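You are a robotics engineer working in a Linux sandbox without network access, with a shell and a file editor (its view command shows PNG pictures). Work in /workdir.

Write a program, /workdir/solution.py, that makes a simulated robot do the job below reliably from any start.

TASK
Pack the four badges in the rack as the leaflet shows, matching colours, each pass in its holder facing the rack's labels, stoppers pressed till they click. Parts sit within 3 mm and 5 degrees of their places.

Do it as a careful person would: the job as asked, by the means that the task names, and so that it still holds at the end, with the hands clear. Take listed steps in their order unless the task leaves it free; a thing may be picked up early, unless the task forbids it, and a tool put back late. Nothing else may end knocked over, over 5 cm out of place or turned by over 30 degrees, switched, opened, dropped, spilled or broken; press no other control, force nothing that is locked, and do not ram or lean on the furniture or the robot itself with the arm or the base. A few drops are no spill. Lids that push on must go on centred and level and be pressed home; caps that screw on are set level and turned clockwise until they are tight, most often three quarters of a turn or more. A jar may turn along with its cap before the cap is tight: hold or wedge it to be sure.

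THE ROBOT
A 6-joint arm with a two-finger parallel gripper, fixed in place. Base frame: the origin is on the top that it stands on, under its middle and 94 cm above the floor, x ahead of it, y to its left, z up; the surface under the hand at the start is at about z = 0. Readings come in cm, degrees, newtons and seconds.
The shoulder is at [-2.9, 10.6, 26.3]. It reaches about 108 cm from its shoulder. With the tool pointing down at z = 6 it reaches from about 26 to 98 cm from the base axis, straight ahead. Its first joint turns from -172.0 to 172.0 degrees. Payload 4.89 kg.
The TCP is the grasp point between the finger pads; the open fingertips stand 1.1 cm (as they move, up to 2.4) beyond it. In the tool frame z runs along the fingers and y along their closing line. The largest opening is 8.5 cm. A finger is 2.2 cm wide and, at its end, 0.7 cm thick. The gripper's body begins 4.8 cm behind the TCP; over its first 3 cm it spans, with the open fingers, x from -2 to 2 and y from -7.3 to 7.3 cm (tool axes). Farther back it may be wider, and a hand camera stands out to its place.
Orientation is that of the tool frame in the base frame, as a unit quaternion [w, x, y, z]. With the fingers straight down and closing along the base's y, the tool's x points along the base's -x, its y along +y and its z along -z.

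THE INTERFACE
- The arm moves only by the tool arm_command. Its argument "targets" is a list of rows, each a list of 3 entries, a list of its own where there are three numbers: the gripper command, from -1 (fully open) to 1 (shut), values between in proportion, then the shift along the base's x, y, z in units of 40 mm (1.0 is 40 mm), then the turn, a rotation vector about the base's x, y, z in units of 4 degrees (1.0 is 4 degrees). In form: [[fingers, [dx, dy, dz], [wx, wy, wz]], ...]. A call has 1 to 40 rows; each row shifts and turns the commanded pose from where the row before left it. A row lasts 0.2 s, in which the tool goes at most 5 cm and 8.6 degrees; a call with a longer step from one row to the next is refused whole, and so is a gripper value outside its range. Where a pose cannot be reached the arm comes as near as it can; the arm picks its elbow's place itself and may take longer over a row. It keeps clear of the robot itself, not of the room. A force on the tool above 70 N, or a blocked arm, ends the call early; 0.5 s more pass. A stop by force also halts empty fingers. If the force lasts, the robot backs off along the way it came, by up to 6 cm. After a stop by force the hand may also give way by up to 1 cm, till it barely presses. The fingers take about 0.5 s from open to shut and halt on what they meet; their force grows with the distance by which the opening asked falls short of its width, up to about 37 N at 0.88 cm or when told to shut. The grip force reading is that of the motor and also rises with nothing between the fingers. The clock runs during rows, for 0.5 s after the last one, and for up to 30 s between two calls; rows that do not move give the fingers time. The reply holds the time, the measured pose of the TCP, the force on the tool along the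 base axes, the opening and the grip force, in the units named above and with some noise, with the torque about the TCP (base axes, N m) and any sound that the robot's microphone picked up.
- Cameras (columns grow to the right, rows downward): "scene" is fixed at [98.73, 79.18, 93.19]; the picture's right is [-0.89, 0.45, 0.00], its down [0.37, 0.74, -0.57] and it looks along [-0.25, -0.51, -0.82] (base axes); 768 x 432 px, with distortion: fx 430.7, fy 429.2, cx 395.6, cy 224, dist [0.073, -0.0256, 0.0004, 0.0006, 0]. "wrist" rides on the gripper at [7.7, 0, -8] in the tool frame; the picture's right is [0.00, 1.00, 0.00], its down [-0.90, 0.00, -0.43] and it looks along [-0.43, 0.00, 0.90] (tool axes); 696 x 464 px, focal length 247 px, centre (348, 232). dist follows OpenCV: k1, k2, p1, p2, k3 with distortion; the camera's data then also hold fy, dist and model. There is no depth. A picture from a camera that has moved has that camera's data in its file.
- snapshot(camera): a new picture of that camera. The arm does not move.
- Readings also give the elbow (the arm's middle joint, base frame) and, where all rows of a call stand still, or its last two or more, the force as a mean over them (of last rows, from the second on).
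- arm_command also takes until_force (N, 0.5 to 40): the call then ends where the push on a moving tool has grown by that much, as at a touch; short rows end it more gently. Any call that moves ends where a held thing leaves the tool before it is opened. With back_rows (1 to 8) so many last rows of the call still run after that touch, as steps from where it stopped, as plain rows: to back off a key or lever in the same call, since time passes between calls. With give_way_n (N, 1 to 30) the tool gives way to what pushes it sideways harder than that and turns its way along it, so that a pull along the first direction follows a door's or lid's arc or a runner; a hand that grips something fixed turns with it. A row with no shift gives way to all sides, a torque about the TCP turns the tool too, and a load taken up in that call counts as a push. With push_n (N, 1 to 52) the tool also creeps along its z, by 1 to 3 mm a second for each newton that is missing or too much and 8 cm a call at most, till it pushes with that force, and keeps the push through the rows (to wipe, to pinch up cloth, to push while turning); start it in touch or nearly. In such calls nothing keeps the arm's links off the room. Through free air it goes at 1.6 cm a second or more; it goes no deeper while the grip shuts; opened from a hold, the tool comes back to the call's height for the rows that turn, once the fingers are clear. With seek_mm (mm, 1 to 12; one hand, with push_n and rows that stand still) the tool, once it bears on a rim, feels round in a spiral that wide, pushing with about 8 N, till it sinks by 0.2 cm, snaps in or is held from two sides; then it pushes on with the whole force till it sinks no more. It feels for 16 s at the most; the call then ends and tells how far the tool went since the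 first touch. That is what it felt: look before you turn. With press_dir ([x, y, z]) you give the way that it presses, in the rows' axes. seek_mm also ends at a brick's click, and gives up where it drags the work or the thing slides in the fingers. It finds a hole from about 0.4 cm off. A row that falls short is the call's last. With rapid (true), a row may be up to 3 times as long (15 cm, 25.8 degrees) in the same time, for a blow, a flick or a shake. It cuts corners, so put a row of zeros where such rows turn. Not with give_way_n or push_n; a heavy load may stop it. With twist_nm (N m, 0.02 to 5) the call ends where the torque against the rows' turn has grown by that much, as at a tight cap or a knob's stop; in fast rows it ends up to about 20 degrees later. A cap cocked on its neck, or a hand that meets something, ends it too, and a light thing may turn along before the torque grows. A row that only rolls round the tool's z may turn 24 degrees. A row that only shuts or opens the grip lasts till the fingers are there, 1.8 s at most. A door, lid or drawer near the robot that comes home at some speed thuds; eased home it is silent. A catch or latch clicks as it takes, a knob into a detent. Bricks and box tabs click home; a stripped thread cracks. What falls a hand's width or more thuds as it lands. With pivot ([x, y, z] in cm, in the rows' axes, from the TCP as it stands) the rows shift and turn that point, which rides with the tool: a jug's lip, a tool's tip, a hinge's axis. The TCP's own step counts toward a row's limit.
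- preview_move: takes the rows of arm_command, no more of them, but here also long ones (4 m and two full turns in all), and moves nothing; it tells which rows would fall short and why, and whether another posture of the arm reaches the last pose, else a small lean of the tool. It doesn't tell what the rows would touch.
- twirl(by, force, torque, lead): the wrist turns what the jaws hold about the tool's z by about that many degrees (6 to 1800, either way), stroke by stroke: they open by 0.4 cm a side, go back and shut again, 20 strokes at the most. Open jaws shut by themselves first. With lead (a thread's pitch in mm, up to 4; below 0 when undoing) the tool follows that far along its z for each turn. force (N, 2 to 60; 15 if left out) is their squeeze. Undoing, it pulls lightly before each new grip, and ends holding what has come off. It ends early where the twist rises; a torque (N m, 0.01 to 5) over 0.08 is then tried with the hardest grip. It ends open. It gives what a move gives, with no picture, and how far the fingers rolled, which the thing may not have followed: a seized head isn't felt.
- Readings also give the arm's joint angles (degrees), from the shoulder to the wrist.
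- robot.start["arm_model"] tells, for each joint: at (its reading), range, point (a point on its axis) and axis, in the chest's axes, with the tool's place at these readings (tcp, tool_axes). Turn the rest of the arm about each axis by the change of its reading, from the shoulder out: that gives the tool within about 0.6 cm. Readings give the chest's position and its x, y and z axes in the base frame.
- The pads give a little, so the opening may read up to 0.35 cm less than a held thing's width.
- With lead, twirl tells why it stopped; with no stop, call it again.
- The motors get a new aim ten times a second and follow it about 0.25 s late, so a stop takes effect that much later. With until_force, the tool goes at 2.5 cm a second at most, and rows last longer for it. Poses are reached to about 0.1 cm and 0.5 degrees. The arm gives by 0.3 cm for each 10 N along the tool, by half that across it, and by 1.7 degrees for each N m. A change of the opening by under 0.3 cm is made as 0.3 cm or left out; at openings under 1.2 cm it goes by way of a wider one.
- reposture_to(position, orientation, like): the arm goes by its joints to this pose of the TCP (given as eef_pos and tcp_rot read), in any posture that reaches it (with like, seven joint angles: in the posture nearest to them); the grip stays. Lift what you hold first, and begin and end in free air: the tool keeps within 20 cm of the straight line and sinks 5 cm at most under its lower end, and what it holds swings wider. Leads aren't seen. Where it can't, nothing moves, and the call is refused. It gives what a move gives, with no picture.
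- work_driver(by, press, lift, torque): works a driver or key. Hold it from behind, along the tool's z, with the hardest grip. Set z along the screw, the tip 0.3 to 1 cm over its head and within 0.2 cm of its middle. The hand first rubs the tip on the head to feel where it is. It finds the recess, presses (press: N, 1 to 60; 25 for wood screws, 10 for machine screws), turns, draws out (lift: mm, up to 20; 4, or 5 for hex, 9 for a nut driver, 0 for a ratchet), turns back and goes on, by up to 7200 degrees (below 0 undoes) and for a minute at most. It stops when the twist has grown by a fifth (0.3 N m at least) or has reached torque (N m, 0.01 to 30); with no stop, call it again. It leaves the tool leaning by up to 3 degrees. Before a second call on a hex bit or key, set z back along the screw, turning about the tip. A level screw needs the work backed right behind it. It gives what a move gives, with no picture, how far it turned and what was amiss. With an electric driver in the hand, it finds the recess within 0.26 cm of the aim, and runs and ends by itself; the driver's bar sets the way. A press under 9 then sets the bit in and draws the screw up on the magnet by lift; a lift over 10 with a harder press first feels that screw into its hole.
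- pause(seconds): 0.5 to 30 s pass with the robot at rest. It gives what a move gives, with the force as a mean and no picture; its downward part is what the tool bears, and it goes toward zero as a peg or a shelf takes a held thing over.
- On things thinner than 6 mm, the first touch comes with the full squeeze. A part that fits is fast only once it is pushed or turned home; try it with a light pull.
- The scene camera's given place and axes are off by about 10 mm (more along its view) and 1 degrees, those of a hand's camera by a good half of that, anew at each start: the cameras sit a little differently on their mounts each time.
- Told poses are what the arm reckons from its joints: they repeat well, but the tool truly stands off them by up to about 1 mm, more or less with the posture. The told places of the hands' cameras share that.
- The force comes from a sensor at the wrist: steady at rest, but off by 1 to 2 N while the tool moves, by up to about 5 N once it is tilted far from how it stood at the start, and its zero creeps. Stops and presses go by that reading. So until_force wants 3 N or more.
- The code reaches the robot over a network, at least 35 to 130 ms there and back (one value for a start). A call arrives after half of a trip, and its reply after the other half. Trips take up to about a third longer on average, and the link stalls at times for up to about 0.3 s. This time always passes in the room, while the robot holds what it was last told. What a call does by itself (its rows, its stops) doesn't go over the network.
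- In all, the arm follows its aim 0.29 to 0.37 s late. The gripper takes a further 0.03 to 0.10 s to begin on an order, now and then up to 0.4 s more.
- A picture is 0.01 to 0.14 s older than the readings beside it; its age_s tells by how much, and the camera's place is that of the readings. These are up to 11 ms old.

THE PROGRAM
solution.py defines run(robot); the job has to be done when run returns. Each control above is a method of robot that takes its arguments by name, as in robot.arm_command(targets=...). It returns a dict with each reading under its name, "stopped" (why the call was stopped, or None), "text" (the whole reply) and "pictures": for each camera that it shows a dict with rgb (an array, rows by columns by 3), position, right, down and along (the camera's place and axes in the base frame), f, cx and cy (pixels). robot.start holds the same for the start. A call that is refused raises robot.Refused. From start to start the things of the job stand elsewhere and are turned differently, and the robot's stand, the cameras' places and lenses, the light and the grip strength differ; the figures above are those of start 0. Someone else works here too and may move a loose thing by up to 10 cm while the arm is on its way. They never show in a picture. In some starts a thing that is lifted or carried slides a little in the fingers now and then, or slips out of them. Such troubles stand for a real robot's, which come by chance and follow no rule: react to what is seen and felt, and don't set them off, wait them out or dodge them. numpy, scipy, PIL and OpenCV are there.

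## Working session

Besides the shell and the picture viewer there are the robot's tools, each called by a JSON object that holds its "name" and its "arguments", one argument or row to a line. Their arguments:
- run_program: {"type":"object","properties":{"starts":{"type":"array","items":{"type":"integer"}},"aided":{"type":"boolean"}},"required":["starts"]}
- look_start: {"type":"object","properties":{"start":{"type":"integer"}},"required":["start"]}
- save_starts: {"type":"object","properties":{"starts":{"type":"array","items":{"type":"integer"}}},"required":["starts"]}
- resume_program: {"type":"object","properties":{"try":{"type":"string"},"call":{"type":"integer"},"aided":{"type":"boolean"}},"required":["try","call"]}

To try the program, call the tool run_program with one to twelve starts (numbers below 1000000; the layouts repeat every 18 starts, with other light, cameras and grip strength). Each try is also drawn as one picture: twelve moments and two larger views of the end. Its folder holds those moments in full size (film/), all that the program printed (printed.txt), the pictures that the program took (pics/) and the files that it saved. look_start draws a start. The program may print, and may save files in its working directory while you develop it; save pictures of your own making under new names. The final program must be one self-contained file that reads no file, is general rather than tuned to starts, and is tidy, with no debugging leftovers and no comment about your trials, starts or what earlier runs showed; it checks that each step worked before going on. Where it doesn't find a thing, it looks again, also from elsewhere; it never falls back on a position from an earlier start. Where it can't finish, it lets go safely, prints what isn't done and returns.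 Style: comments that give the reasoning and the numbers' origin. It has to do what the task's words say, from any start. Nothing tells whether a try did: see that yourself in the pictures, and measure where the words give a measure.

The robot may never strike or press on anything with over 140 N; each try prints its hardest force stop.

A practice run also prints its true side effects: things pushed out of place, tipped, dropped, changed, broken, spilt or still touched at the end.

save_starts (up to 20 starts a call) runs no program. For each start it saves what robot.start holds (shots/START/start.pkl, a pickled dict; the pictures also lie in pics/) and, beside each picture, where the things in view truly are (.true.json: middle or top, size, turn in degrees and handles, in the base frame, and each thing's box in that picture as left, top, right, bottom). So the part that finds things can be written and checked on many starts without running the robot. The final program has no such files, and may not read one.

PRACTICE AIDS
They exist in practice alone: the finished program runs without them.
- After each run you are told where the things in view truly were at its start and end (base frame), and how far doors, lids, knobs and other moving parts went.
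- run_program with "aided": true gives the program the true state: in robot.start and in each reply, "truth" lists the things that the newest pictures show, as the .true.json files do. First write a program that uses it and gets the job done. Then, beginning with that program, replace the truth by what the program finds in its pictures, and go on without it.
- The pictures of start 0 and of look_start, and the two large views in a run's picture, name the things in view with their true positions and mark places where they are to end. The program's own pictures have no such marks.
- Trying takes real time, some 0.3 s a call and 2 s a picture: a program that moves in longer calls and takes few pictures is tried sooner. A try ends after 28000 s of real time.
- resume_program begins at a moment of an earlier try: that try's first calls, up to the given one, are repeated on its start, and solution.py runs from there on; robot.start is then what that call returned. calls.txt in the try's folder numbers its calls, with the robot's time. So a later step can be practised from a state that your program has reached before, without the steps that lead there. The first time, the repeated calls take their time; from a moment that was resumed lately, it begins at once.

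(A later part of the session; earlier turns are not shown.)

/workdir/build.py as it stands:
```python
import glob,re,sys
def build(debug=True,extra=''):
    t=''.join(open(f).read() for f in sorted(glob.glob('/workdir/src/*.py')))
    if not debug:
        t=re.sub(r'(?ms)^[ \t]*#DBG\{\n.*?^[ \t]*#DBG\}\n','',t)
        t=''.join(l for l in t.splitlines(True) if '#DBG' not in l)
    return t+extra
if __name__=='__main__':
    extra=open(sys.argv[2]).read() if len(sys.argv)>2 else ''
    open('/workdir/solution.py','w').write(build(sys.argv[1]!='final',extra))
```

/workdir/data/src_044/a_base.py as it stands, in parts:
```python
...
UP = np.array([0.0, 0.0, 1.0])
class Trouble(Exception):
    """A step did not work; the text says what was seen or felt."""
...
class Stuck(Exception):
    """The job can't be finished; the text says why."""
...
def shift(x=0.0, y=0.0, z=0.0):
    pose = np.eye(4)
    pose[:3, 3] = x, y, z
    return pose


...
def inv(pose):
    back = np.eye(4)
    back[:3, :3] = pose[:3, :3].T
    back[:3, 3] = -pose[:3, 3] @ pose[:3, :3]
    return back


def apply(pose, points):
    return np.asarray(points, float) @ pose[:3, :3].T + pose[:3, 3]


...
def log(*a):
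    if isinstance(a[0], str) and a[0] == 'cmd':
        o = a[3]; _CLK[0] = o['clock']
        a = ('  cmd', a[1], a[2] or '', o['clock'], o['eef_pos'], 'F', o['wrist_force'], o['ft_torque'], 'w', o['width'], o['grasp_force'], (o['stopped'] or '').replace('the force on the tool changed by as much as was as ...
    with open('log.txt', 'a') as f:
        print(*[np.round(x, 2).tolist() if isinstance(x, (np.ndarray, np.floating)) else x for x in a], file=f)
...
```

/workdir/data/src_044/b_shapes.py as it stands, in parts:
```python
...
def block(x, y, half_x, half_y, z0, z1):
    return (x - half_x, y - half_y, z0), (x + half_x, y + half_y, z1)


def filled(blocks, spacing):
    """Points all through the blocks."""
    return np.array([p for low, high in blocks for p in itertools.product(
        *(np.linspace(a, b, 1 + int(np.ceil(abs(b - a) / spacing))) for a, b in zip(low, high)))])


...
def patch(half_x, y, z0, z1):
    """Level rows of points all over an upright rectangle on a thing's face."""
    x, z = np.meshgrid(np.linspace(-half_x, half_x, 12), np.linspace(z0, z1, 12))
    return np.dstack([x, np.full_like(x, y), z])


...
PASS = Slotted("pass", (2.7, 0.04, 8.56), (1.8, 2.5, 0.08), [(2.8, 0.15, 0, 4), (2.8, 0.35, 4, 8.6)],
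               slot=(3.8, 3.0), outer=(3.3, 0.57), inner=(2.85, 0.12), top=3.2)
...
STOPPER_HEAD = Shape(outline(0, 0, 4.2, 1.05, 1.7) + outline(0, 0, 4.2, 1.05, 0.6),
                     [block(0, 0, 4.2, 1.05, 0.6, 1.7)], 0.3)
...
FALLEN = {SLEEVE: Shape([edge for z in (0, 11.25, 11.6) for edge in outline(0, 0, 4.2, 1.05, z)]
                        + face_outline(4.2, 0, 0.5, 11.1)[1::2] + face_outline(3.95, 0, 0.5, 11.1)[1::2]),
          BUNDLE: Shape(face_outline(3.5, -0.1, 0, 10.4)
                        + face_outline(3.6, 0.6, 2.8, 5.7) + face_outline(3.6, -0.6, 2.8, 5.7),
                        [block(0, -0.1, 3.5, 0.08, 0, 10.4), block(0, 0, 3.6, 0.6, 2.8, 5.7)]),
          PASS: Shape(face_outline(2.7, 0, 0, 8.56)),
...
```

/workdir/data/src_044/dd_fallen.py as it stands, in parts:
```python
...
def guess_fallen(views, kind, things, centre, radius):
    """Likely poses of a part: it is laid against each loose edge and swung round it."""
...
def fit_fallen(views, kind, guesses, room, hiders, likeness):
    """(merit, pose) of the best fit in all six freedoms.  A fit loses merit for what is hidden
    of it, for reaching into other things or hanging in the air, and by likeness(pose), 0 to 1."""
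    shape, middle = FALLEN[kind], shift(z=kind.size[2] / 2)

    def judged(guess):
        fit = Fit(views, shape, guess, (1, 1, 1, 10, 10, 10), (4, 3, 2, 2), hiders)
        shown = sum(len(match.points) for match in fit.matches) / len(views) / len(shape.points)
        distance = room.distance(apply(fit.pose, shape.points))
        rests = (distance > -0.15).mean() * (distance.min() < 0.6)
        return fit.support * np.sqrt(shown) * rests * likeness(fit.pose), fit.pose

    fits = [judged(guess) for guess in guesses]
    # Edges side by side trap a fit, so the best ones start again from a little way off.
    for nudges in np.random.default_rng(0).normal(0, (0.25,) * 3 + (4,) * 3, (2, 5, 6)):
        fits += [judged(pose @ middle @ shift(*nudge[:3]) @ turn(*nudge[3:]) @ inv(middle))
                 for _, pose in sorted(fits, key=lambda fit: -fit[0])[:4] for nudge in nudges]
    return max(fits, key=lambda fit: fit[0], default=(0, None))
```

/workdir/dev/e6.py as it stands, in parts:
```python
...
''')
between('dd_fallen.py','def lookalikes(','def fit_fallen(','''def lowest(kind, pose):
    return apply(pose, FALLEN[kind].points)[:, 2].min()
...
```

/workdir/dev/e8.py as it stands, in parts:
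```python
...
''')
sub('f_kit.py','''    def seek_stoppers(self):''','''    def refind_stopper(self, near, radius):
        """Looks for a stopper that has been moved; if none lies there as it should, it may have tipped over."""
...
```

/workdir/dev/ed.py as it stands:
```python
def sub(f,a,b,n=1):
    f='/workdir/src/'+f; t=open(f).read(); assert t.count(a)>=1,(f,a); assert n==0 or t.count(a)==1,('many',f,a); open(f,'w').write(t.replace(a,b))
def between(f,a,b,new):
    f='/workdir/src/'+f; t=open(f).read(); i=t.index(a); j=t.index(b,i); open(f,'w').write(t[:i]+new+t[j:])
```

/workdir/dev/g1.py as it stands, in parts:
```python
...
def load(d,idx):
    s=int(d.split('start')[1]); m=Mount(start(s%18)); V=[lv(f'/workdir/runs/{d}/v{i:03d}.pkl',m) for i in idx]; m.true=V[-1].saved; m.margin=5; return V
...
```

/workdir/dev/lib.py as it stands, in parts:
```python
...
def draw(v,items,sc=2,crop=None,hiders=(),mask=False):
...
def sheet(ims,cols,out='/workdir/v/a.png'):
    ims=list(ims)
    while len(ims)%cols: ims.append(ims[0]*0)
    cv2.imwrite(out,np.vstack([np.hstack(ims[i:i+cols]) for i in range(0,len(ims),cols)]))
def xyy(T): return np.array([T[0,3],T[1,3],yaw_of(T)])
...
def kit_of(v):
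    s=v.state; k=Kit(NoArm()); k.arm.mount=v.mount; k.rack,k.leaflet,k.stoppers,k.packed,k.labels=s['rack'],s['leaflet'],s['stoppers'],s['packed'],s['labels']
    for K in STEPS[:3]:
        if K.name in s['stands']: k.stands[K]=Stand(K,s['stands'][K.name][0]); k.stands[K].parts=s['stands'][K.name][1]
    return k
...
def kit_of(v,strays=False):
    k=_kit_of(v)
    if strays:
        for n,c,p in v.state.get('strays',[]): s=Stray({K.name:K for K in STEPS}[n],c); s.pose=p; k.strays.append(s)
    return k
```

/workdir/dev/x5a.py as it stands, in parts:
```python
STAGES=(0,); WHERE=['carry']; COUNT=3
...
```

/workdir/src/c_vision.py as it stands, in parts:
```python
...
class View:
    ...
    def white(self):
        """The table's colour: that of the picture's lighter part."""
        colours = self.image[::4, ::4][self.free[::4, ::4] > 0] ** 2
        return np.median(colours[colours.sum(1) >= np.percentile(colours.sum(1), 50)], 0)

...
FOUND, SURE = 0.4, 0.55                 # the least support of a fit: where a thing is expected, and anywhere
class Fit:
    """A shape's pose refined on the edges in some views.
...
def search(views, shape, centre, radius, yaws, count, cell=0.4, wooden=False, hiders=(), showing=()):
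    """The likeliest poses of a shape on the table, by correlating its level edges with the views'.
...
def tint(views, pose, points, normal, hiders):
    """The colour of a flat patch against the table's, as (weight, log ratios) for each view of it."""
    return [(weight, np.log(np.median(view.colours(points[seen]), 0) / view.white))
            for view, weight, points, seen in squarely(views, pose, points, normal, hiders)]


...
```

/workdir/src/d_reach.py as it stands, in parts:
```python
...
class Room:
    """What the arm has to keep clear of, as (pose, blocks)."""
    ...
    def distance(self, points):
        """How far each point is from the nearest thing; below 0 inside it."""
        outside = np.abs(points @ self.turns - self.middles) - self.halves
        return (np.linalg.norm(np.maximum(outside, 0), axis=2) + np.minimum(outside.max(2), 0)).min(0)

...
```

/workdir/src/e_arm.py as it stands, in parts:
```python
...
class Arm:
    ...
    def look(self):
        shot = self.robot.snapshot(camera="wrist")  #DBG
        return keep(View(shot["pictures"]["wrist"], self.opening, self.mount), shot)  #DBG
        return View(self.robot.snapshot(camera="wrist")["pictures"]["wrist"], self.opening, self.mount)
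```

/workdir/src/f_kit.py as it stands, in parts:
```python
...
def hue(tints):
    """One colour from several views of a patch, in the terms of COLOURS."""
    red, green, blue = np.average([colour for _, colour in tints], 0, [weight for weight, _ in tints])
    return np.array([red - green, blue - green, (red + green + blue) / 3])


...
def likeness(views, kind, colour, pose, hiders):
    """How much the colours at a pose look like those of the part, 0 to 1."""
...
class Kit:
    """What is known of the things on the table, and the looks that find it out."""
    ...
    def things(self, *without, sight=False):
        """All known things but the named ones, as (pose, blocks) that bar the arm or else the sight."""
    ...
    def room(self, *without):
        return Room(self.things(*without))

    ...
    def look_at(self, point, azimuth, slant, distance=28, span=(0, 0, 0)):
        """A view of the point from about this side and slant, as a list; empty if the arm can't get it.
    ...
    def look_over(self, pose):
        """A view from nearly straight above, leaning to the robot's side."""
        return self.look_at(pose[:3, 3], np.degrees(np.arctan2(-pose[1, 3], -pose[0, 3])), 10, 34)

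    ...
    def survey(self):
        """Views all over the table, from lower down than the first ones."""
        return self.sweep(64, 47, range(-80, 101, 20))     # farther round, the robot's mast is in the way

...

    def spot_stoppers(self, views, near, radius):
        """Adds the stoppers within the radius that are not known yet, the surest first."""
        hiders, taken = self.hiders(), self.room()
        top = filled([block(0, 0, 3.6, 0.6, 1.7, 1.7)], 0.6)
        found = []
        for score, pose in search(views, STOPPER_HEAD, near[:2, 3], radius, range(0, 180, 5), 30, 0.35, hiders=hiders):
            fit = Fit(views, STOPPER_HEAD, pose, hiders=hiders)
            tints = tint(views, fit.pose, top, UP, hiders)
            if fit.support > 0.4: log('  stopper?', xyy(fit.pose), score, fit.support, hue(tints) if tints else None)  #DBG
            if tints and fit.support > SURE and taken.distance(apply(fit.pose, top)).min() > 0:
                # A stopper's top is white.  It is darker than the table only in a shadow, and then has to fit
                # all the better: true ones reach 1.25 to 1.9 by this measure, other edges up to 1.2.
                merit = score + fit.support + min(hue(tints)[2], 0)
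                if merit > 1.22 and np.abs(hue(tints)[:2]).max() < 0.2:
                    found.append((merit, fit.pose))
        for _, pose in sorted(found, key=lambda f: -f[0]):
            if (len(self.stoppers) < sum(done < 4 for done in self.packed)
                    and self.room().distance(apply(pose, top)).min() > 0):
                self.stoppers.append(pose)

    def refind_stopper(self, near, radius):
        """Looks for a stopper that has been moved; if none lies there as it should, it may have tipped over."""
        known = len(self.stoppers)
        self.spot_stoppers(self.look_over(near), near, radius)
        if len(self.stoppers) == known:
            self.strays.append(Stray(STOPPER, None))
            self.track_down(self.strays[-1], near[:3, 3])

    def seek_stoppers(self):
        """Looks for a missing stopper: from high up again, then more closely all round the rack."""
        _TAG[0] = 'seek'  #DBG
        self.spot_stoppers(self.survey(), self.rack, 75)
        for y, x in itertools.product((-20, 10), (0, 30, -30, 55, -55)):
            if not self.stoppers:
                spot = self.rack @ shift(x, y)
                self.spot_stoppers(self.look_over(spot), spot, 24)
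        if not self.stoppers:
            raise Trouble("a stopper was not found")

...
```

View /workdir/v/a.png

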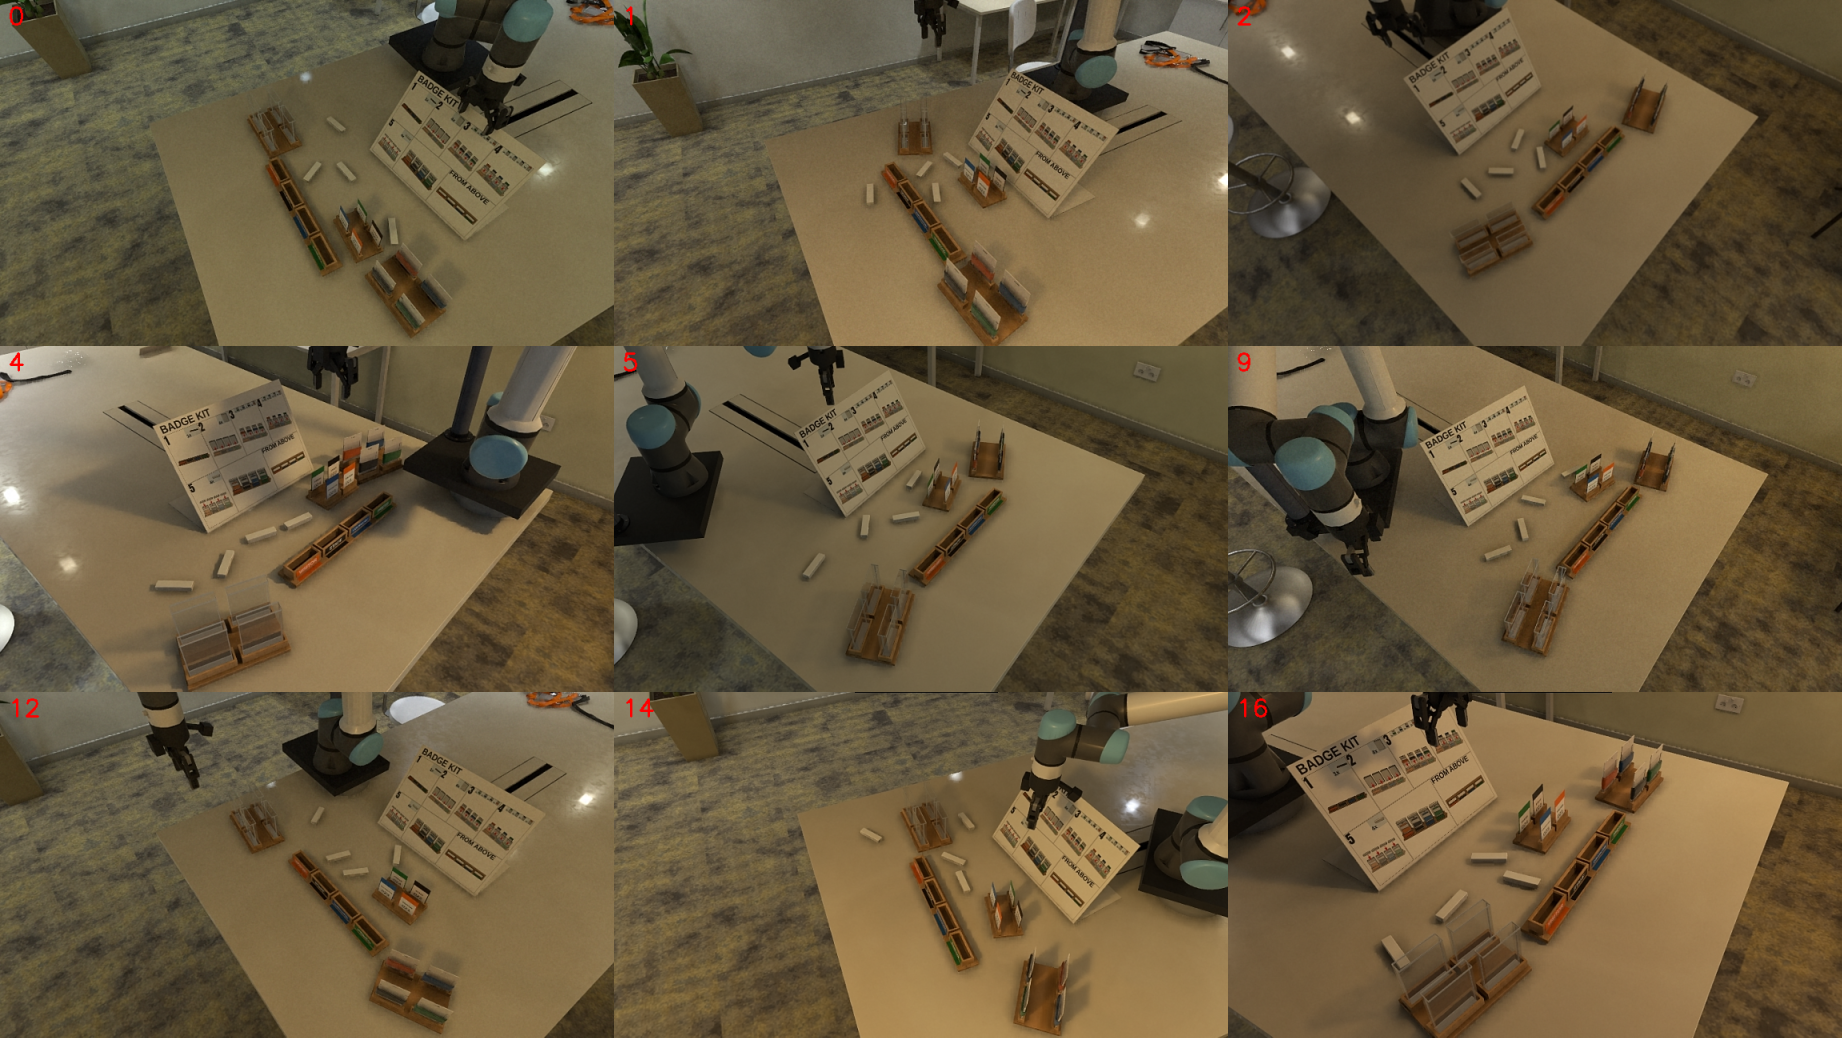

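```bash
cd /workdir/dev; cat x5.py; echo ------; cat x9.py; (timeout 560 python sim.py 0 1 2 3 4 5 6 7 8 > /tmp/s1.txt 2>&1 &) ; timeout 560 python sim.py 9 10 11 12 13 14 15 16 17 > /tmp/s2.txt 2>&1; sleep 20; cat /tmp/s1.txt /tmp/s2.txt | grep -v "All four" | cut -c1-200
```

```text
_rng=np.random.default_rng(int(time.time()))
def let_fall(arm,poses,j):
    """test only: opens the fingers part way along these poses"""
    rows=[]; arm.fingers=0.2
    for i,pose in enumerate(poses[:j]):
        move,spin=(p.round(2) for p in step_between(arm.aim,pose)); arm.aim=shift(*arm.aim[:3,3]+move)@turn(*spin)@shift(*-arm.aim[:3,3])@arm.aim
        rows.append([1.0 if i<j-2 else 0.2,(move/4).tolist(),(spin/4).tolist()])
    arm.reply=arm.robot.arm_command(targets=rows+[[0.2,[0,0,0],[0,0,0]]]*3); arm.held,arm.load=0.0,(); _HELD[:]=[]
    log('! let fall at',j,len(poses),arm.pose[:3,3]); raise Lost('a part slipped out of the fingers')
def arm_drop(P,where):
    def travel(target,room):
        if not P.arm.held: return Arm.travel(P.arm,target,room)
        del P.arm.travel; W=[forward(q)[0] for q in P.arm.route(target,room)]; let_fall(P.arm,W,int(_rng.integers(2,max(3,len(W)-1))))
    def lift(kind):
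        del P.lift; a=P.arm.aim; off=np.r_[_rng.normal(0,0.25,2),0]; let_fall(P.arm,[shift(*off*k/4)@raised(a,1.3*k) for k in range(1,5)],4)
    if where=='carry': P.arm.travel=travel
    else: P.lift=lift
def run(robot):
    P=Packer(robot); _P[0]=P; kit=P.kit; adv=P.advance
    plan={int(k)+4*n:str(_rng.choice(WHERE)) for n in STAGES for k in _rng.permutation(4)[:COUNT]}; log('! plan',plan)
    def advance():
        n=sum(kit.packed)
        if n>=4*max(STAGES) and not plan and not kit.strays and n>P.last: raise Stuck('test over')
        if n in plan and not any(s.fresh for s in kit.strays): arm_drop(P,plan.pop(n)); P.last=n
        adv()
    P.advance=advance
    try: P.pack()
    except (Trouble,Stuck) as e: log('TROUBLE',e); print(e)
    P.report()
------

_Packer = Packer
def Packer(robot):
    told = Mount(pickle.load(open('/workdir/shots/0/start.pkl', 'rb')))
    Mount.__init__ = lambda self, s: self.__dict__.update(told.__dict__)
    P = _Packer(robot); o = pickle.load(open('/workdir/runs/' + STATE, 'rb')); s = o['state']; k = P.kit
    P.arm.mount.true, P.arm.mount.margin = o['mount'], 5
    k.rack, k.leaflet, k.stoppers, k.packed, k.labels, k.explored = s['rack'], s['leaflet'], s['stoppers'], s['packed'], s['labels'], True
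    for K in STEPS[:3]:
        k.stands[K] = Stand(K, s['stands'][K.name][0]); k.stands[K].parts = s['stands'][K.name][1]
    for n, c, p in s['strays']:
        t = Stray({K.name: K for K in STEPS}[n], c); t.pose = p; t.fresh = True; t.spot = p[:3, 3]; k.strays.append(t)
    P.arm.fingers = 1.0
    return P
0|2629|h14.4 l6.4 T0|4s
1|2768|h16.9 l1.3 T3|7s|study B 1|slide B [-1,-4,-60] (-4.8,-4.2) L20|slide B [-3,3,60] (-4.8,-4.2) L20
2|2748|h4.3 l2.6 T3|5s|study S 1|slide S [-1,-2,45] (-5.3,-3.8) L0|slide S [2,1,-45] (-5.3,-3.8) L0
3|2948|h0.5 l-0.2 T14|6s|drag stopper [83,-67,1] L40|drag stopper [83,-67,1] L40|drag stopper [83,-66,1] L40|drag stopper [82,-66,1] L40|drag stopper [82,-66,1] L40|fetch stopper [82,-65,1] to [63,-36
4|2678|h44.6 l11.9 T1|3s
5|2823|h18.6 l1.4 T14|13s|rolls 4 35 4 17|study B 1|slide B [1,-2,-60] (4.8,-4.2) L15|slide B [-2,0,60] (4.8,-4.2) L15
6|2643|h7.0 l3.7 T0|5s
7|2839|h14.2 l0.2 T13|5s|slide S [-1,-2,15] (-5.3,-3.8) L0|slide S [1,2,-15] (-5.3,-3.8) L0|fetch stopper [98,42,-130] to [77,26,-40] [3,0,-165] L35
8|2650|h15.1 l4.5 T0|4s
9|2783|h3.5 l1.1 T2|9s|study B 1|slide B [-3,-12,-45] (4.8,-4.2) L20|slide B [-6,10,45] (4.8,-4.2) L20
10|2648|h3.9 l5.1 T1|4s
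11|2676|h15.4 l6.6 T1|4s
12|2632|h7.9 l8.4 T1|5s
13|2727|h17.1 l3.1 T19|5s|study B 1|slide B [5,-4,-30] (4.8,-4.2) L5|slide B [-6,1,30] (4.8,-4.2) L5
14|2712|h4.5 l0.5 T23|4s|fetch stopper [102,20,-11] to [67,22,124] [-3,-1,30] L35
15|2668|h3.2 l4.4 T0|4s
16|2715|h14.7 l5.6 T1|4s|study B 1|slide B [3,-3,-15] (4.8,-4.2) L0|slide B [-3,2,15] (4.8,-4.2) L0
17|2799|h15.7 l2.4 T0|5s|study B 1|slide B [0,-2,-30] (4.8,-4.2) L0|slide B [-1,1,30] (4.8,-4.2) L0
```

```bash
cd /workdir; grep -v "cmd\|lag\|foot" runs/052_start129/log.txt | grep "stopper\|seek\|setback" | cut -c1-170 | grep -v "TRUE\|over pocket\|gripped\|placed" | head -70
```

```text
  stopper? [64.27, -33.89, 0.23] 0.84 0.67 [-0.02, 0.05, 0.09]
  stopper? [50.62, -12.53, 151.44] 0.7 0.7 [-0.02, 0.02, 0.1]
  stopper? [52.25, -21.51, 121.0] 0.68 0.7 [-0.03, 0.04, 0.1]
  stopper? [83.93, -66.52, 1.0] 0.65 0.56 [-0.04, 0.08, 0.05]
== take stopper [64.27, -33.89, 0.23] pocket 0 lean 0.0
stopper check [-0.19, -0.01, 0.08] 0.98
== take stopper [50.62, -12.53, 151.44] pocket 1 lean 0.0
stopper check [0.03, -0.05, -0.03] 1.0
== take stopper [52.25, -21.51, 121.0] pocket 2 lean 0.0
stopper check [0.09, 0.08, 0.02] 1.0
look 79 seek [55.03, -41.15, 46.93]
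look 80 seek [66.15, -21.9, 47.02]
look 81 seek [70.02, 0.03, 47.0]
look 82 seek [66.11, 21.88, 47.04]
look 83 seek [55.07, 41.13, 47.0]
look 84 seek [38.0, 55.45, 47.09]
look 85 seek [17.09, 63.04, 47.06]
look 86 seek [-5.12, 63.03, 47.04]
  stopper? [83.81, -66.55, 1.06] 0.8 0.48 [-0.01, 0.03, 0.09]
  stopper? [63.41, 18.49, 91.73] 0.53 0.56 [0.25, -0.51, -0.75]
  stopper? [63.72, 8.54, 91.79] 0.51 0.47 [0.26, -0.53, -0.81]
look 87 seek [56.6, -15.67, 24.55]
  stopper? [58.91, -3.07, 87.58] 0.39 0.45 [0.24, -0.48, -0.83]
look 88 seek [58.14, -44.17, 24.55]
  stopper? [71.9, -36.87, 95.54] 0.46 0.45 [0.26, -0.5, -0.87]
  stopper? [59.69, -62.57, 105.94] 0.39 0.44 [0.29, -0.62, -1.26]
look 89 seek [56.31, 10.47, 24.54]
  stopper? [62.73, 16.9, 91.92] 0.46 0.48 [0.25, -0.42, -0.79]
  stopper? [59.11, -2.5, 90.42] 0.41 0.45 [0.25, -0.46, -0.99]
look 90 seek [59.53, -69.77, 24.51]
  stopper? [59.96, -64.95, 105.76] 0.46 0.66 [0.29, -0.63, -1.25]
look 91 seek [57.06, 31.31, 24.6]
  stopper? [63.16, 18.82, 92.54] 0.42 0.5 None
look 92 seek [86.61, -20.12, 24.54]
  stopper? [71.98, -23.53, 90.77] 0.37 0.43 None
  stopper? [77.79, -4.23, 90.81] 0.36 0.46 [-0.78, -0.72, -1.37]
look 93 seek [85.63, -41.56, 24.6]
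look 94 seek [81.74, 16.41, 24.58]
  stopper? [73.33, 8.62, 91.52] 0.52 0.7 None
look 95 seek [82.24, 39.68, 24.6]
! setback a stopper was not found
look 96 setback [82.25, 39.67, 24.6]
look 97 seek [-5.14, 63.04, 47.08]
look 98 seek [17.14, 63.03, 47.06]
look 99 seek [38.03, 55.43, 47.03]
look 100 seek [55.05, 41.18, 47.05]
look 101 seek [66.17, 21.91, 46.98]
look 102 seek [70.0, 0.05, 46.98]
look 103 seek [66.12, -21.91, 47.04]
look 104 seek [55.03, -41.18, 47.01]
  stopper? [83.86, -66.53, 0.91] 0.79 0.53 [-0.0, 0.02, 0.08]
  stopper? [63.42, 18.34, 91.87] 0.53 0.54 [0.28, -0.52, -0.77]
  stopper? [64.22, 8.56, 91.8] 0.48 0.47 None
look 105 seek [48.14, -25.31, 24.53]
look 106 seek [49.2, -53.27, 24.57]
  stopper? [60.15, -64.26, 106.48] 0.46 0.5 [0.25, -0.59, -1.05]
  stopper? [61.82, -64.03, 106.42] 0.33 1.0 [0.27, -0.61, -1.3]
look 107 seek [51.88, 2.0, 24.52]
  stopper? [62.94, 8.46, 91.83] 0.66 0.53 [0.25, -0.48, -0.86]
  stopper? [58.71, -8.4, 87.82] 0.42 0.48 [0.26, -0.56, -1.06]
  stopper? [70.95, 18.31, 89.82] 0.41 0.41 [0.25, -0.52, -0.91]
look 108 seek [48.99, -77.04, 24.57]
  stopper? [60.03, -65.6, 107.16] 0.45 0.46 [0.25, -0.7, -1.19]
look 109 seek [55.02, 26.67, 24.54]
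  stopper? [64.34, 18.82, 91.58] 0.36 0.49 None
look 110 seek [83.85, -24.34, 24.51]
look 111 seek [78.15, -54.09, 24.68]
  stopper? [83.58, -66.67, 1.03] 0.9 0.99 [-0.01, 0.04, 0.12]
  stopper? [67.61, -50.17, 106.54] 0.43 0.51 [0.25, -0.42, -0.71]
  stopper? [65.41, -51.59, 106.69] 0.34 0.5 [0.3, -0.61, -1.23]
```

```bash
cd /workdir/dev; cat > e_tmp.py <<'EOF'
from ed import *
between('f_kit.py', "    def spot_stoppers(self", "    def refind_stopper", '''    def spot_stoppers(self, views, near, radius):
        """Adds the stoppers within the radius that are not known yet; returns the places that want a closer look."""
        hiders, taken = self.hiders(), self.room()
        top = filled([block(0, 0, 3.6, 0.6, 1.7, 1.7)], 0.6)
        found, doubtful = [], []
        for score, pose in search(views, STOPPER_HEAD, near[:2, 3], radius, range(0, 180, 5), 30, 0.35, hiders=hiders):
            fit = Fit(views, STOPPER_HEAD, pose, hiders=hiders)
            tints = tint(views, fit.pose, top, UP, hiders)
            if fit.support > 0.4: log('  stopper?', xyy(fit.pose), score, fit.support, hue(tints) if tints else None)  #DBG
            if tints and np.abs(hue(tints)[:2]).max() < 0.2 and taken.distance(apply(fit.pose, top)).min() > 0:
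                # A stopper's top is white.  It is darker than the table only in a shadow, and then has to fit
                # all the better: true ones reach 1.25 to 1.9 by this measure, other edges up to 1.2.
                merit = score + fit.support + min(hue(tints)[2], 0)
                found.append((merit, fit.support > SURE and merit > 1.22, fit.pose))
        for merit, sure, pose in sorted(found, key=lambda f: -f[0]):
            if self.room().distance(apply(pose, top)).min() > 0:
                if sure and len(self.stoppers) < sum(done < 4 for done in self.packed):
                    self.stoppers.append(pose)
                elif merit > 0.8:
                    doubtful.append(pose)
        return doubtful

''')
between('f_kit.py', "        self.spot_stoppers(self.survey(), self.rack, 75)", "        if not self.stoppers:\n            raise Trouble(\"a stopper was not found\")", '''        doubtful = self.spot_stoppers(self.survey(), self.rack, 75)
        for spot in doubtful[:4] + [self.rack @ shift(x, y) for y in (-20, 10) for x in (0, 30, -30, 55, -55)]:
            if not self.stoppers:
                self.spot_stoppers(self.look_over(spot), spot, 24)
''')
sub('dd_fallen.py', """    shape, middle = FALLEN[kind], shift(z=kind.size[2] / 2)

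""", """    shape, middle = FALLEN[kind], shift(z=kind.size[2] / 2)
    core = patch(kind.size[0] - 0.5, 0, 0.5, kind.size[2] - 0.5)[::3, ::3].reshape(-1, 3)

""")
sub('dd_fallen.py', """        rests = (distance > -0.15).mean() * (distance.min() < 0.6)
""", """        rests = (distance > -0.15).mean() * (room.distance(apply(fit.pose, core)) > -0.15).mean() * (distance.min() < 0.6)
""")
EOF
python e_tmp.py; cat g1.py; sed -n 20,60p lib.py; grep -n "^look" ../runs/052_start128/log.txt | sed -n '62,100p' | cut -c1-60 | tr '\n' ';'
```

```text
from fl import *
def episodes(run):
    """(dir, views, truth of the stray, state) for each track_down"""
    out=[]
    for d in sorted(glob.glob(f'/workdir/runs/{run}*')):
        d=d.split('/')[-1]; cur=None
        for l in open(f'/workdir/runs/{d}/log.txt'):
            if l.startswith('look'):
                w=l.split()
                if w[2]=='track':
                    if cur is None or cur['new']: cur=dict(d=d,kind=w[3],v=[],fits=[],new=False); out.append(cur)
                    cur['v'].append(int(w[1]))
                else: cur=None
            elif l.startswith('! tracked') and cur:
                w=l.split(); n=int(w[2]); vec=[np.array(ast.literal_eval(x)) for x in re.findall(r'\[.*?\]',l)]
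                if cur['fits'] and n<=cur['fits'][-1][0]:
                    old=cur; cur=dict(d=d,kind=old['kind'],v=old['v'][-n:],fits=[],new=False); old['v']=old['v'][:-n]; out.append(cur)
                cur['fits'].append((n,float(w[3]),*vec))
    return out
def load(d,idx):
    s=int(d.split('start')[1]); m=Mount(start(s%18)); V=[lv(f'/workdir/runs/{d}/v{i:03d}.pkl',m) for i in idx]; m.true=V[-1].saved; m.margin=5; return V
def fitpose(e,k=-1):
    n,mer,c,z,y=e['fits'][k]; K={K.name:K for K in STEPS}[e['kind']]; return pose_of(c,[np.cross(y,z),y,z])@shift(z=-K.size[2]/2)
if __name__=='__main__':
    E=episodes('035')
    for i,e in enumerate(E): print(i,e['d'],e['v'][:1],len(e['v']),[(f[0],f[1]) for f in e['fits']])
def sheet(ims,cols,out='/workdir/v/a.png'):
    ims=list(ims)
    while len(ims)%cols: ims.append(ims[0]*0)
    cv2.imwrite(out,np.vstack([np.hstack(ims[i:i+cols]) for i in range(0,len(ims),cols)]))
def xyy(T): return np.array([T[0,3],T[1,3],yaw_of(T)])
def mount4():
    m=Mount(start(4)); _a=np.radians(25.45)
    m.true=m.told@turn(-0.259,0.655,0.139); m.true[:3,3]+=[-0.517,-0.179,-0.78]; m.margin=4; return m
def lv(f,m):
    o=pickle.load(open(f,'rb')); p=dict(o['picture']); p['rgb']=cv2.imdecode(p['rgb'],1)
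    v=View(p,o['width'],m); v.truth=o['truth']; v.tag=o['tag']; v.saved=o['mount']; v.state=o.get('state'); return v
def views(d,m): return [lv(f,m) for f in sorted(glob.glob(f'/workdir/{d}/v[0-9]*.pkl'))]
def dm(m): 
    e=inv(m.told)@m.true; return np.r_[e[:3,3],Rotation.from_matrix(e[:3,:3]).as_rotvec(degrees=True)]
def tparts(T,kind):
    out=[]
    for t in T:
        k=[k for k in ('stopper','sleeve','bundle','pass') if k in t['name']][0]
        if k==kind: out.append(shift(t['centre'][0],t['centre'][1],t['foot_top_z'][0])@turn(z=t['yaw']+180))
    return out
def tstand(s,kind):
    T=tparts(truth(s),kind); c=T[0].copy(); c[:3,3]=np.mean([t[:3,3] for t in T],0); c[2,3]=0; return c
def err(a,b):
    e=xyy(inv(b)@a); e[2]=(e[2]+90)%180-90; return e

class NoArm: pass
def kit_of(v):
    s=v.state; k=Kit(NoArm()); k.arm.mount=v.mount; k.rack,k.leaflet,k.stoppers,k.packed,k.labels=s['rack'],s['leaflet'],s['stoppers'],s['packed'],s['labels']
    for K in STEPS[:3]:
        if K.name in s['stands']: k.stands[K]=Stand(K,s['stands'][K.name][0]); k.stands[K].parts=s['stands'][K.name][1]
    return k
def run_views(d):
    s=int(d.split('start')[1]); f=sorted(glob.glob(f'/workdir/runs/{d}/v[0-9]*.pkl')); m=Mount(start(s%18)); V=[lv(x,m) for x in f]
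    m.true=V[-1].saved; m.margin=5; return V
_kit_of=kit_of
def kit_of(v,strays=False):
    k=_kit_of(v)
    if strays:
        for n,c,p in v.state.get('strays',[]): s=Stray({K.name:K for K in STEPS}[n],c); s.pose=p; k.strays.append(s)
    return k
547:look 61 track pass [73.2, 24.42, 27.88];553:look 62 track pass [-5.07, 62.99, 47.06];556:look 63 track pass [17.08, 62.97, 47.05];559:look 64 track pass [38.03, 55.4, 47.02];562:look 65 track pass [54.99, 41.1, 46.99];565:look 66 track pass [66.13, 21.9, 46.96];568:look 67 track pass [69.99, -0.02, 47.0];571:look 68 track pass [66.09, -21.85, 47.06];574:look 69 track pass [55.01, -41.15, 47.04];577:look 70 track pass [37.98, -55.42, 47.0];580:look 71 track pass [17.09, -63.01, 47.0];586:look 72 track pass [73.4, 37.45, 17.45];589:look 73 track pass [55.68, 31.52, 17.43];592:look 74 track pass [61.36, 11.97, 17.41];595:look 75 track pass [67.18, 11.52, 17.42];600:look 76 track pass [74.05, 29.79, 21.08];603:look 77 track pass [66.49, 34.35, 21.05];606:look 78 track pass [69.87, 24.53, 21.09];609:look 79 track pass [82.99, 31.34, 21.03];614:look 80 track pass [75.93, 35.33, 19.59];617:look 81 track pass [57.22, 36.85, 21.36];620:look 82 track pass [62.62, 22.18, 19.39];623:look 83 track pass [79.58, 31.5, 19.35];629:look 84 setback [79.57, 31.5, 19.35];634:look 85 study sleeve [93.73, 10.1, 23.43];637:look 86 study sleeve [100.04, 6.25, 30.92];640:look 87 study sleeve [88.89, 1.68, 28.03];648:look 88 hover [60.99, 30.62, 14.94];657:look 89 gripped pass [60.93, 30.61, 10.18];663:look 90 over pocket [63.24, 50.04, 27.14];713:look 91 placed pass [63.28, 50.0, 20.26];720:look 92 hover [59.72, 40.25, 15.03];738:look 93 track pass [72.91, 37.01, 27.81];741:look 94 track pass [67.47, 47.67, 27.81];744:look 95 track pass [46.94, 40.59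, 27.82];747:look 96 track pass [50.7, 27.57, 27.85];750:look 97 track pass [66.12, 26.1, 27.88];753:look 98 track pass [75.21, 38.68, 27.82];756:look 99 setback [75.21, 38.67, 27.83];
```

```bash
cd /workdir/dev; cat > t3.py <<'EOF'
from g1 import *
import os; os.chdir('/tmp')
V=load('052_start128',range(56,62)); k=kit_of(V[0]); things,hiders=k.things(),k.hiders()
g=guess_fallen(V,PASS,things,np.r_[69.9,36.5,3],28)
m,p=fit_fallen(V,PASS,g,Room(things),hiders,lambda pose:likeness(V,PASS,'black',pose,hiders))
print(len(g),m,apply(p,(0,0,4.28)),p[:3,2])
print([t for t in V[-1].truth if 'staff' in t['name']])
sheet([draw(v,[(FALLEN[PASS],p)],1) for v in V],3)
EOF
python t3.py
```

```text
50 0.38205150312315916 [82.13 28.43  6.23] [-0.76  0.61  0.2 ]
[{'name': 'staff pass', 'centre': [61.9, 37.7, 5.2], 'size': [5.4, 0.1, 8.6], 'yaw': 136.0, 'tilt': 9, 'foot_top_z': [1.0, 9.5]}]
```

View /workdir/v/a.png

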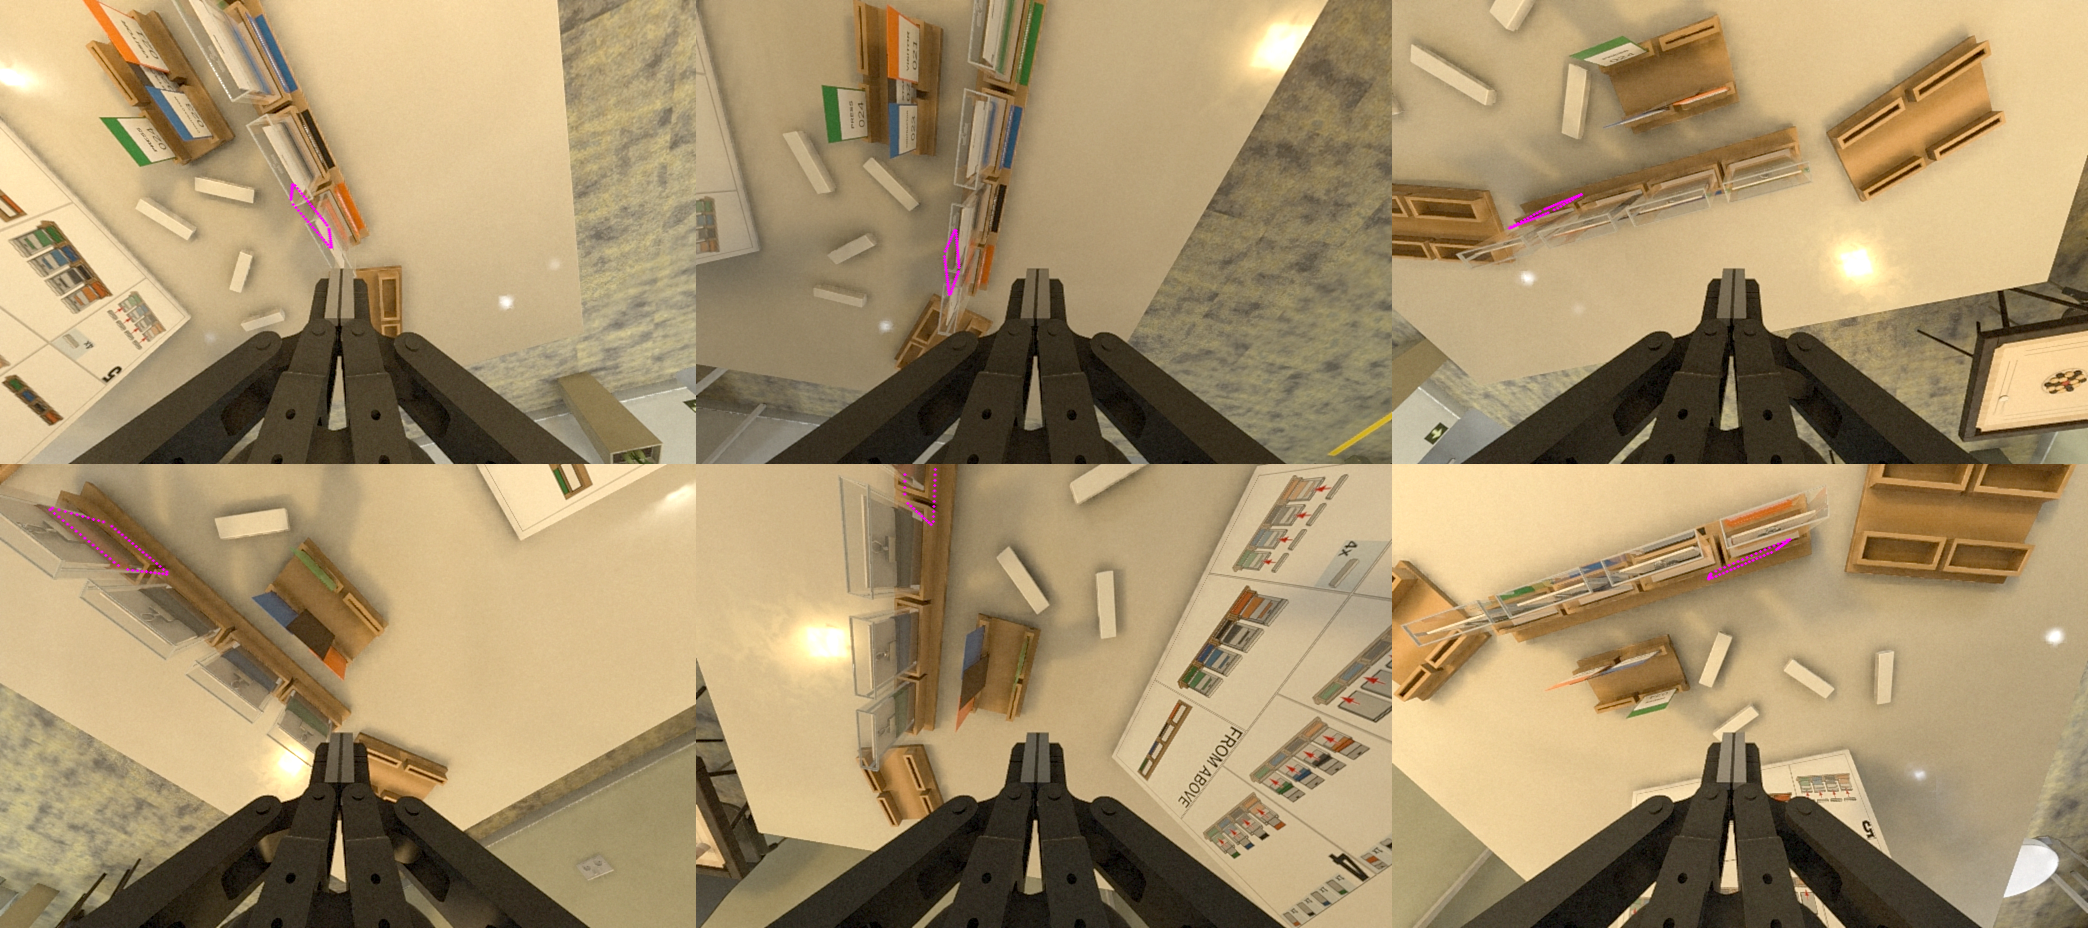

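```bash
cd /workdir; (echo "STAGES=(2,); WHERE=['carry']; COUNT=4"; cat dev/x5.py) > dev/x5a.py; python - <<'EOF'
t=open('/workdir/dev/x5a.py').read()
t+='''
def _td(self,stray,spot):
    self.arm.robot.pause(seconds=2); self.look_at(np.r_[spot[:2],3],200,10,40); self.strays.remove(stray)
    T=[t for t in _TRUTH[0] if 'pass' in t['name'] and 'stand' not in t['name']]
    nm={'orange':'visitor','black':'staff','blue':'contractor','green':'press'}[stray.colour]
    for t in T:
        if nm in t['name']: log('! LANDED',nm,t['centre'],'tilt',t['tilt'],t['foot_top_z'],'rack',apply(inv(self.rack),t['centre']),'stand',apply(inv(self.stands[PASS].pose),t['centre']))
    self.packed[self.labels.index(stray.colour)]+=1
Kit.track_down=_td
'''
t=t.replace("if n>=4*max(STAGES) and not plan and not kit.strays and n>P.last: raise Stuck('test over')","if n>=12: raise Stuck('test over')")
open('/workdir/dev/x5a.py','w').write(t)
EOF
python build.py dbg dev/x5a.py; python -c "import solution"
```

```text
(no output)
```

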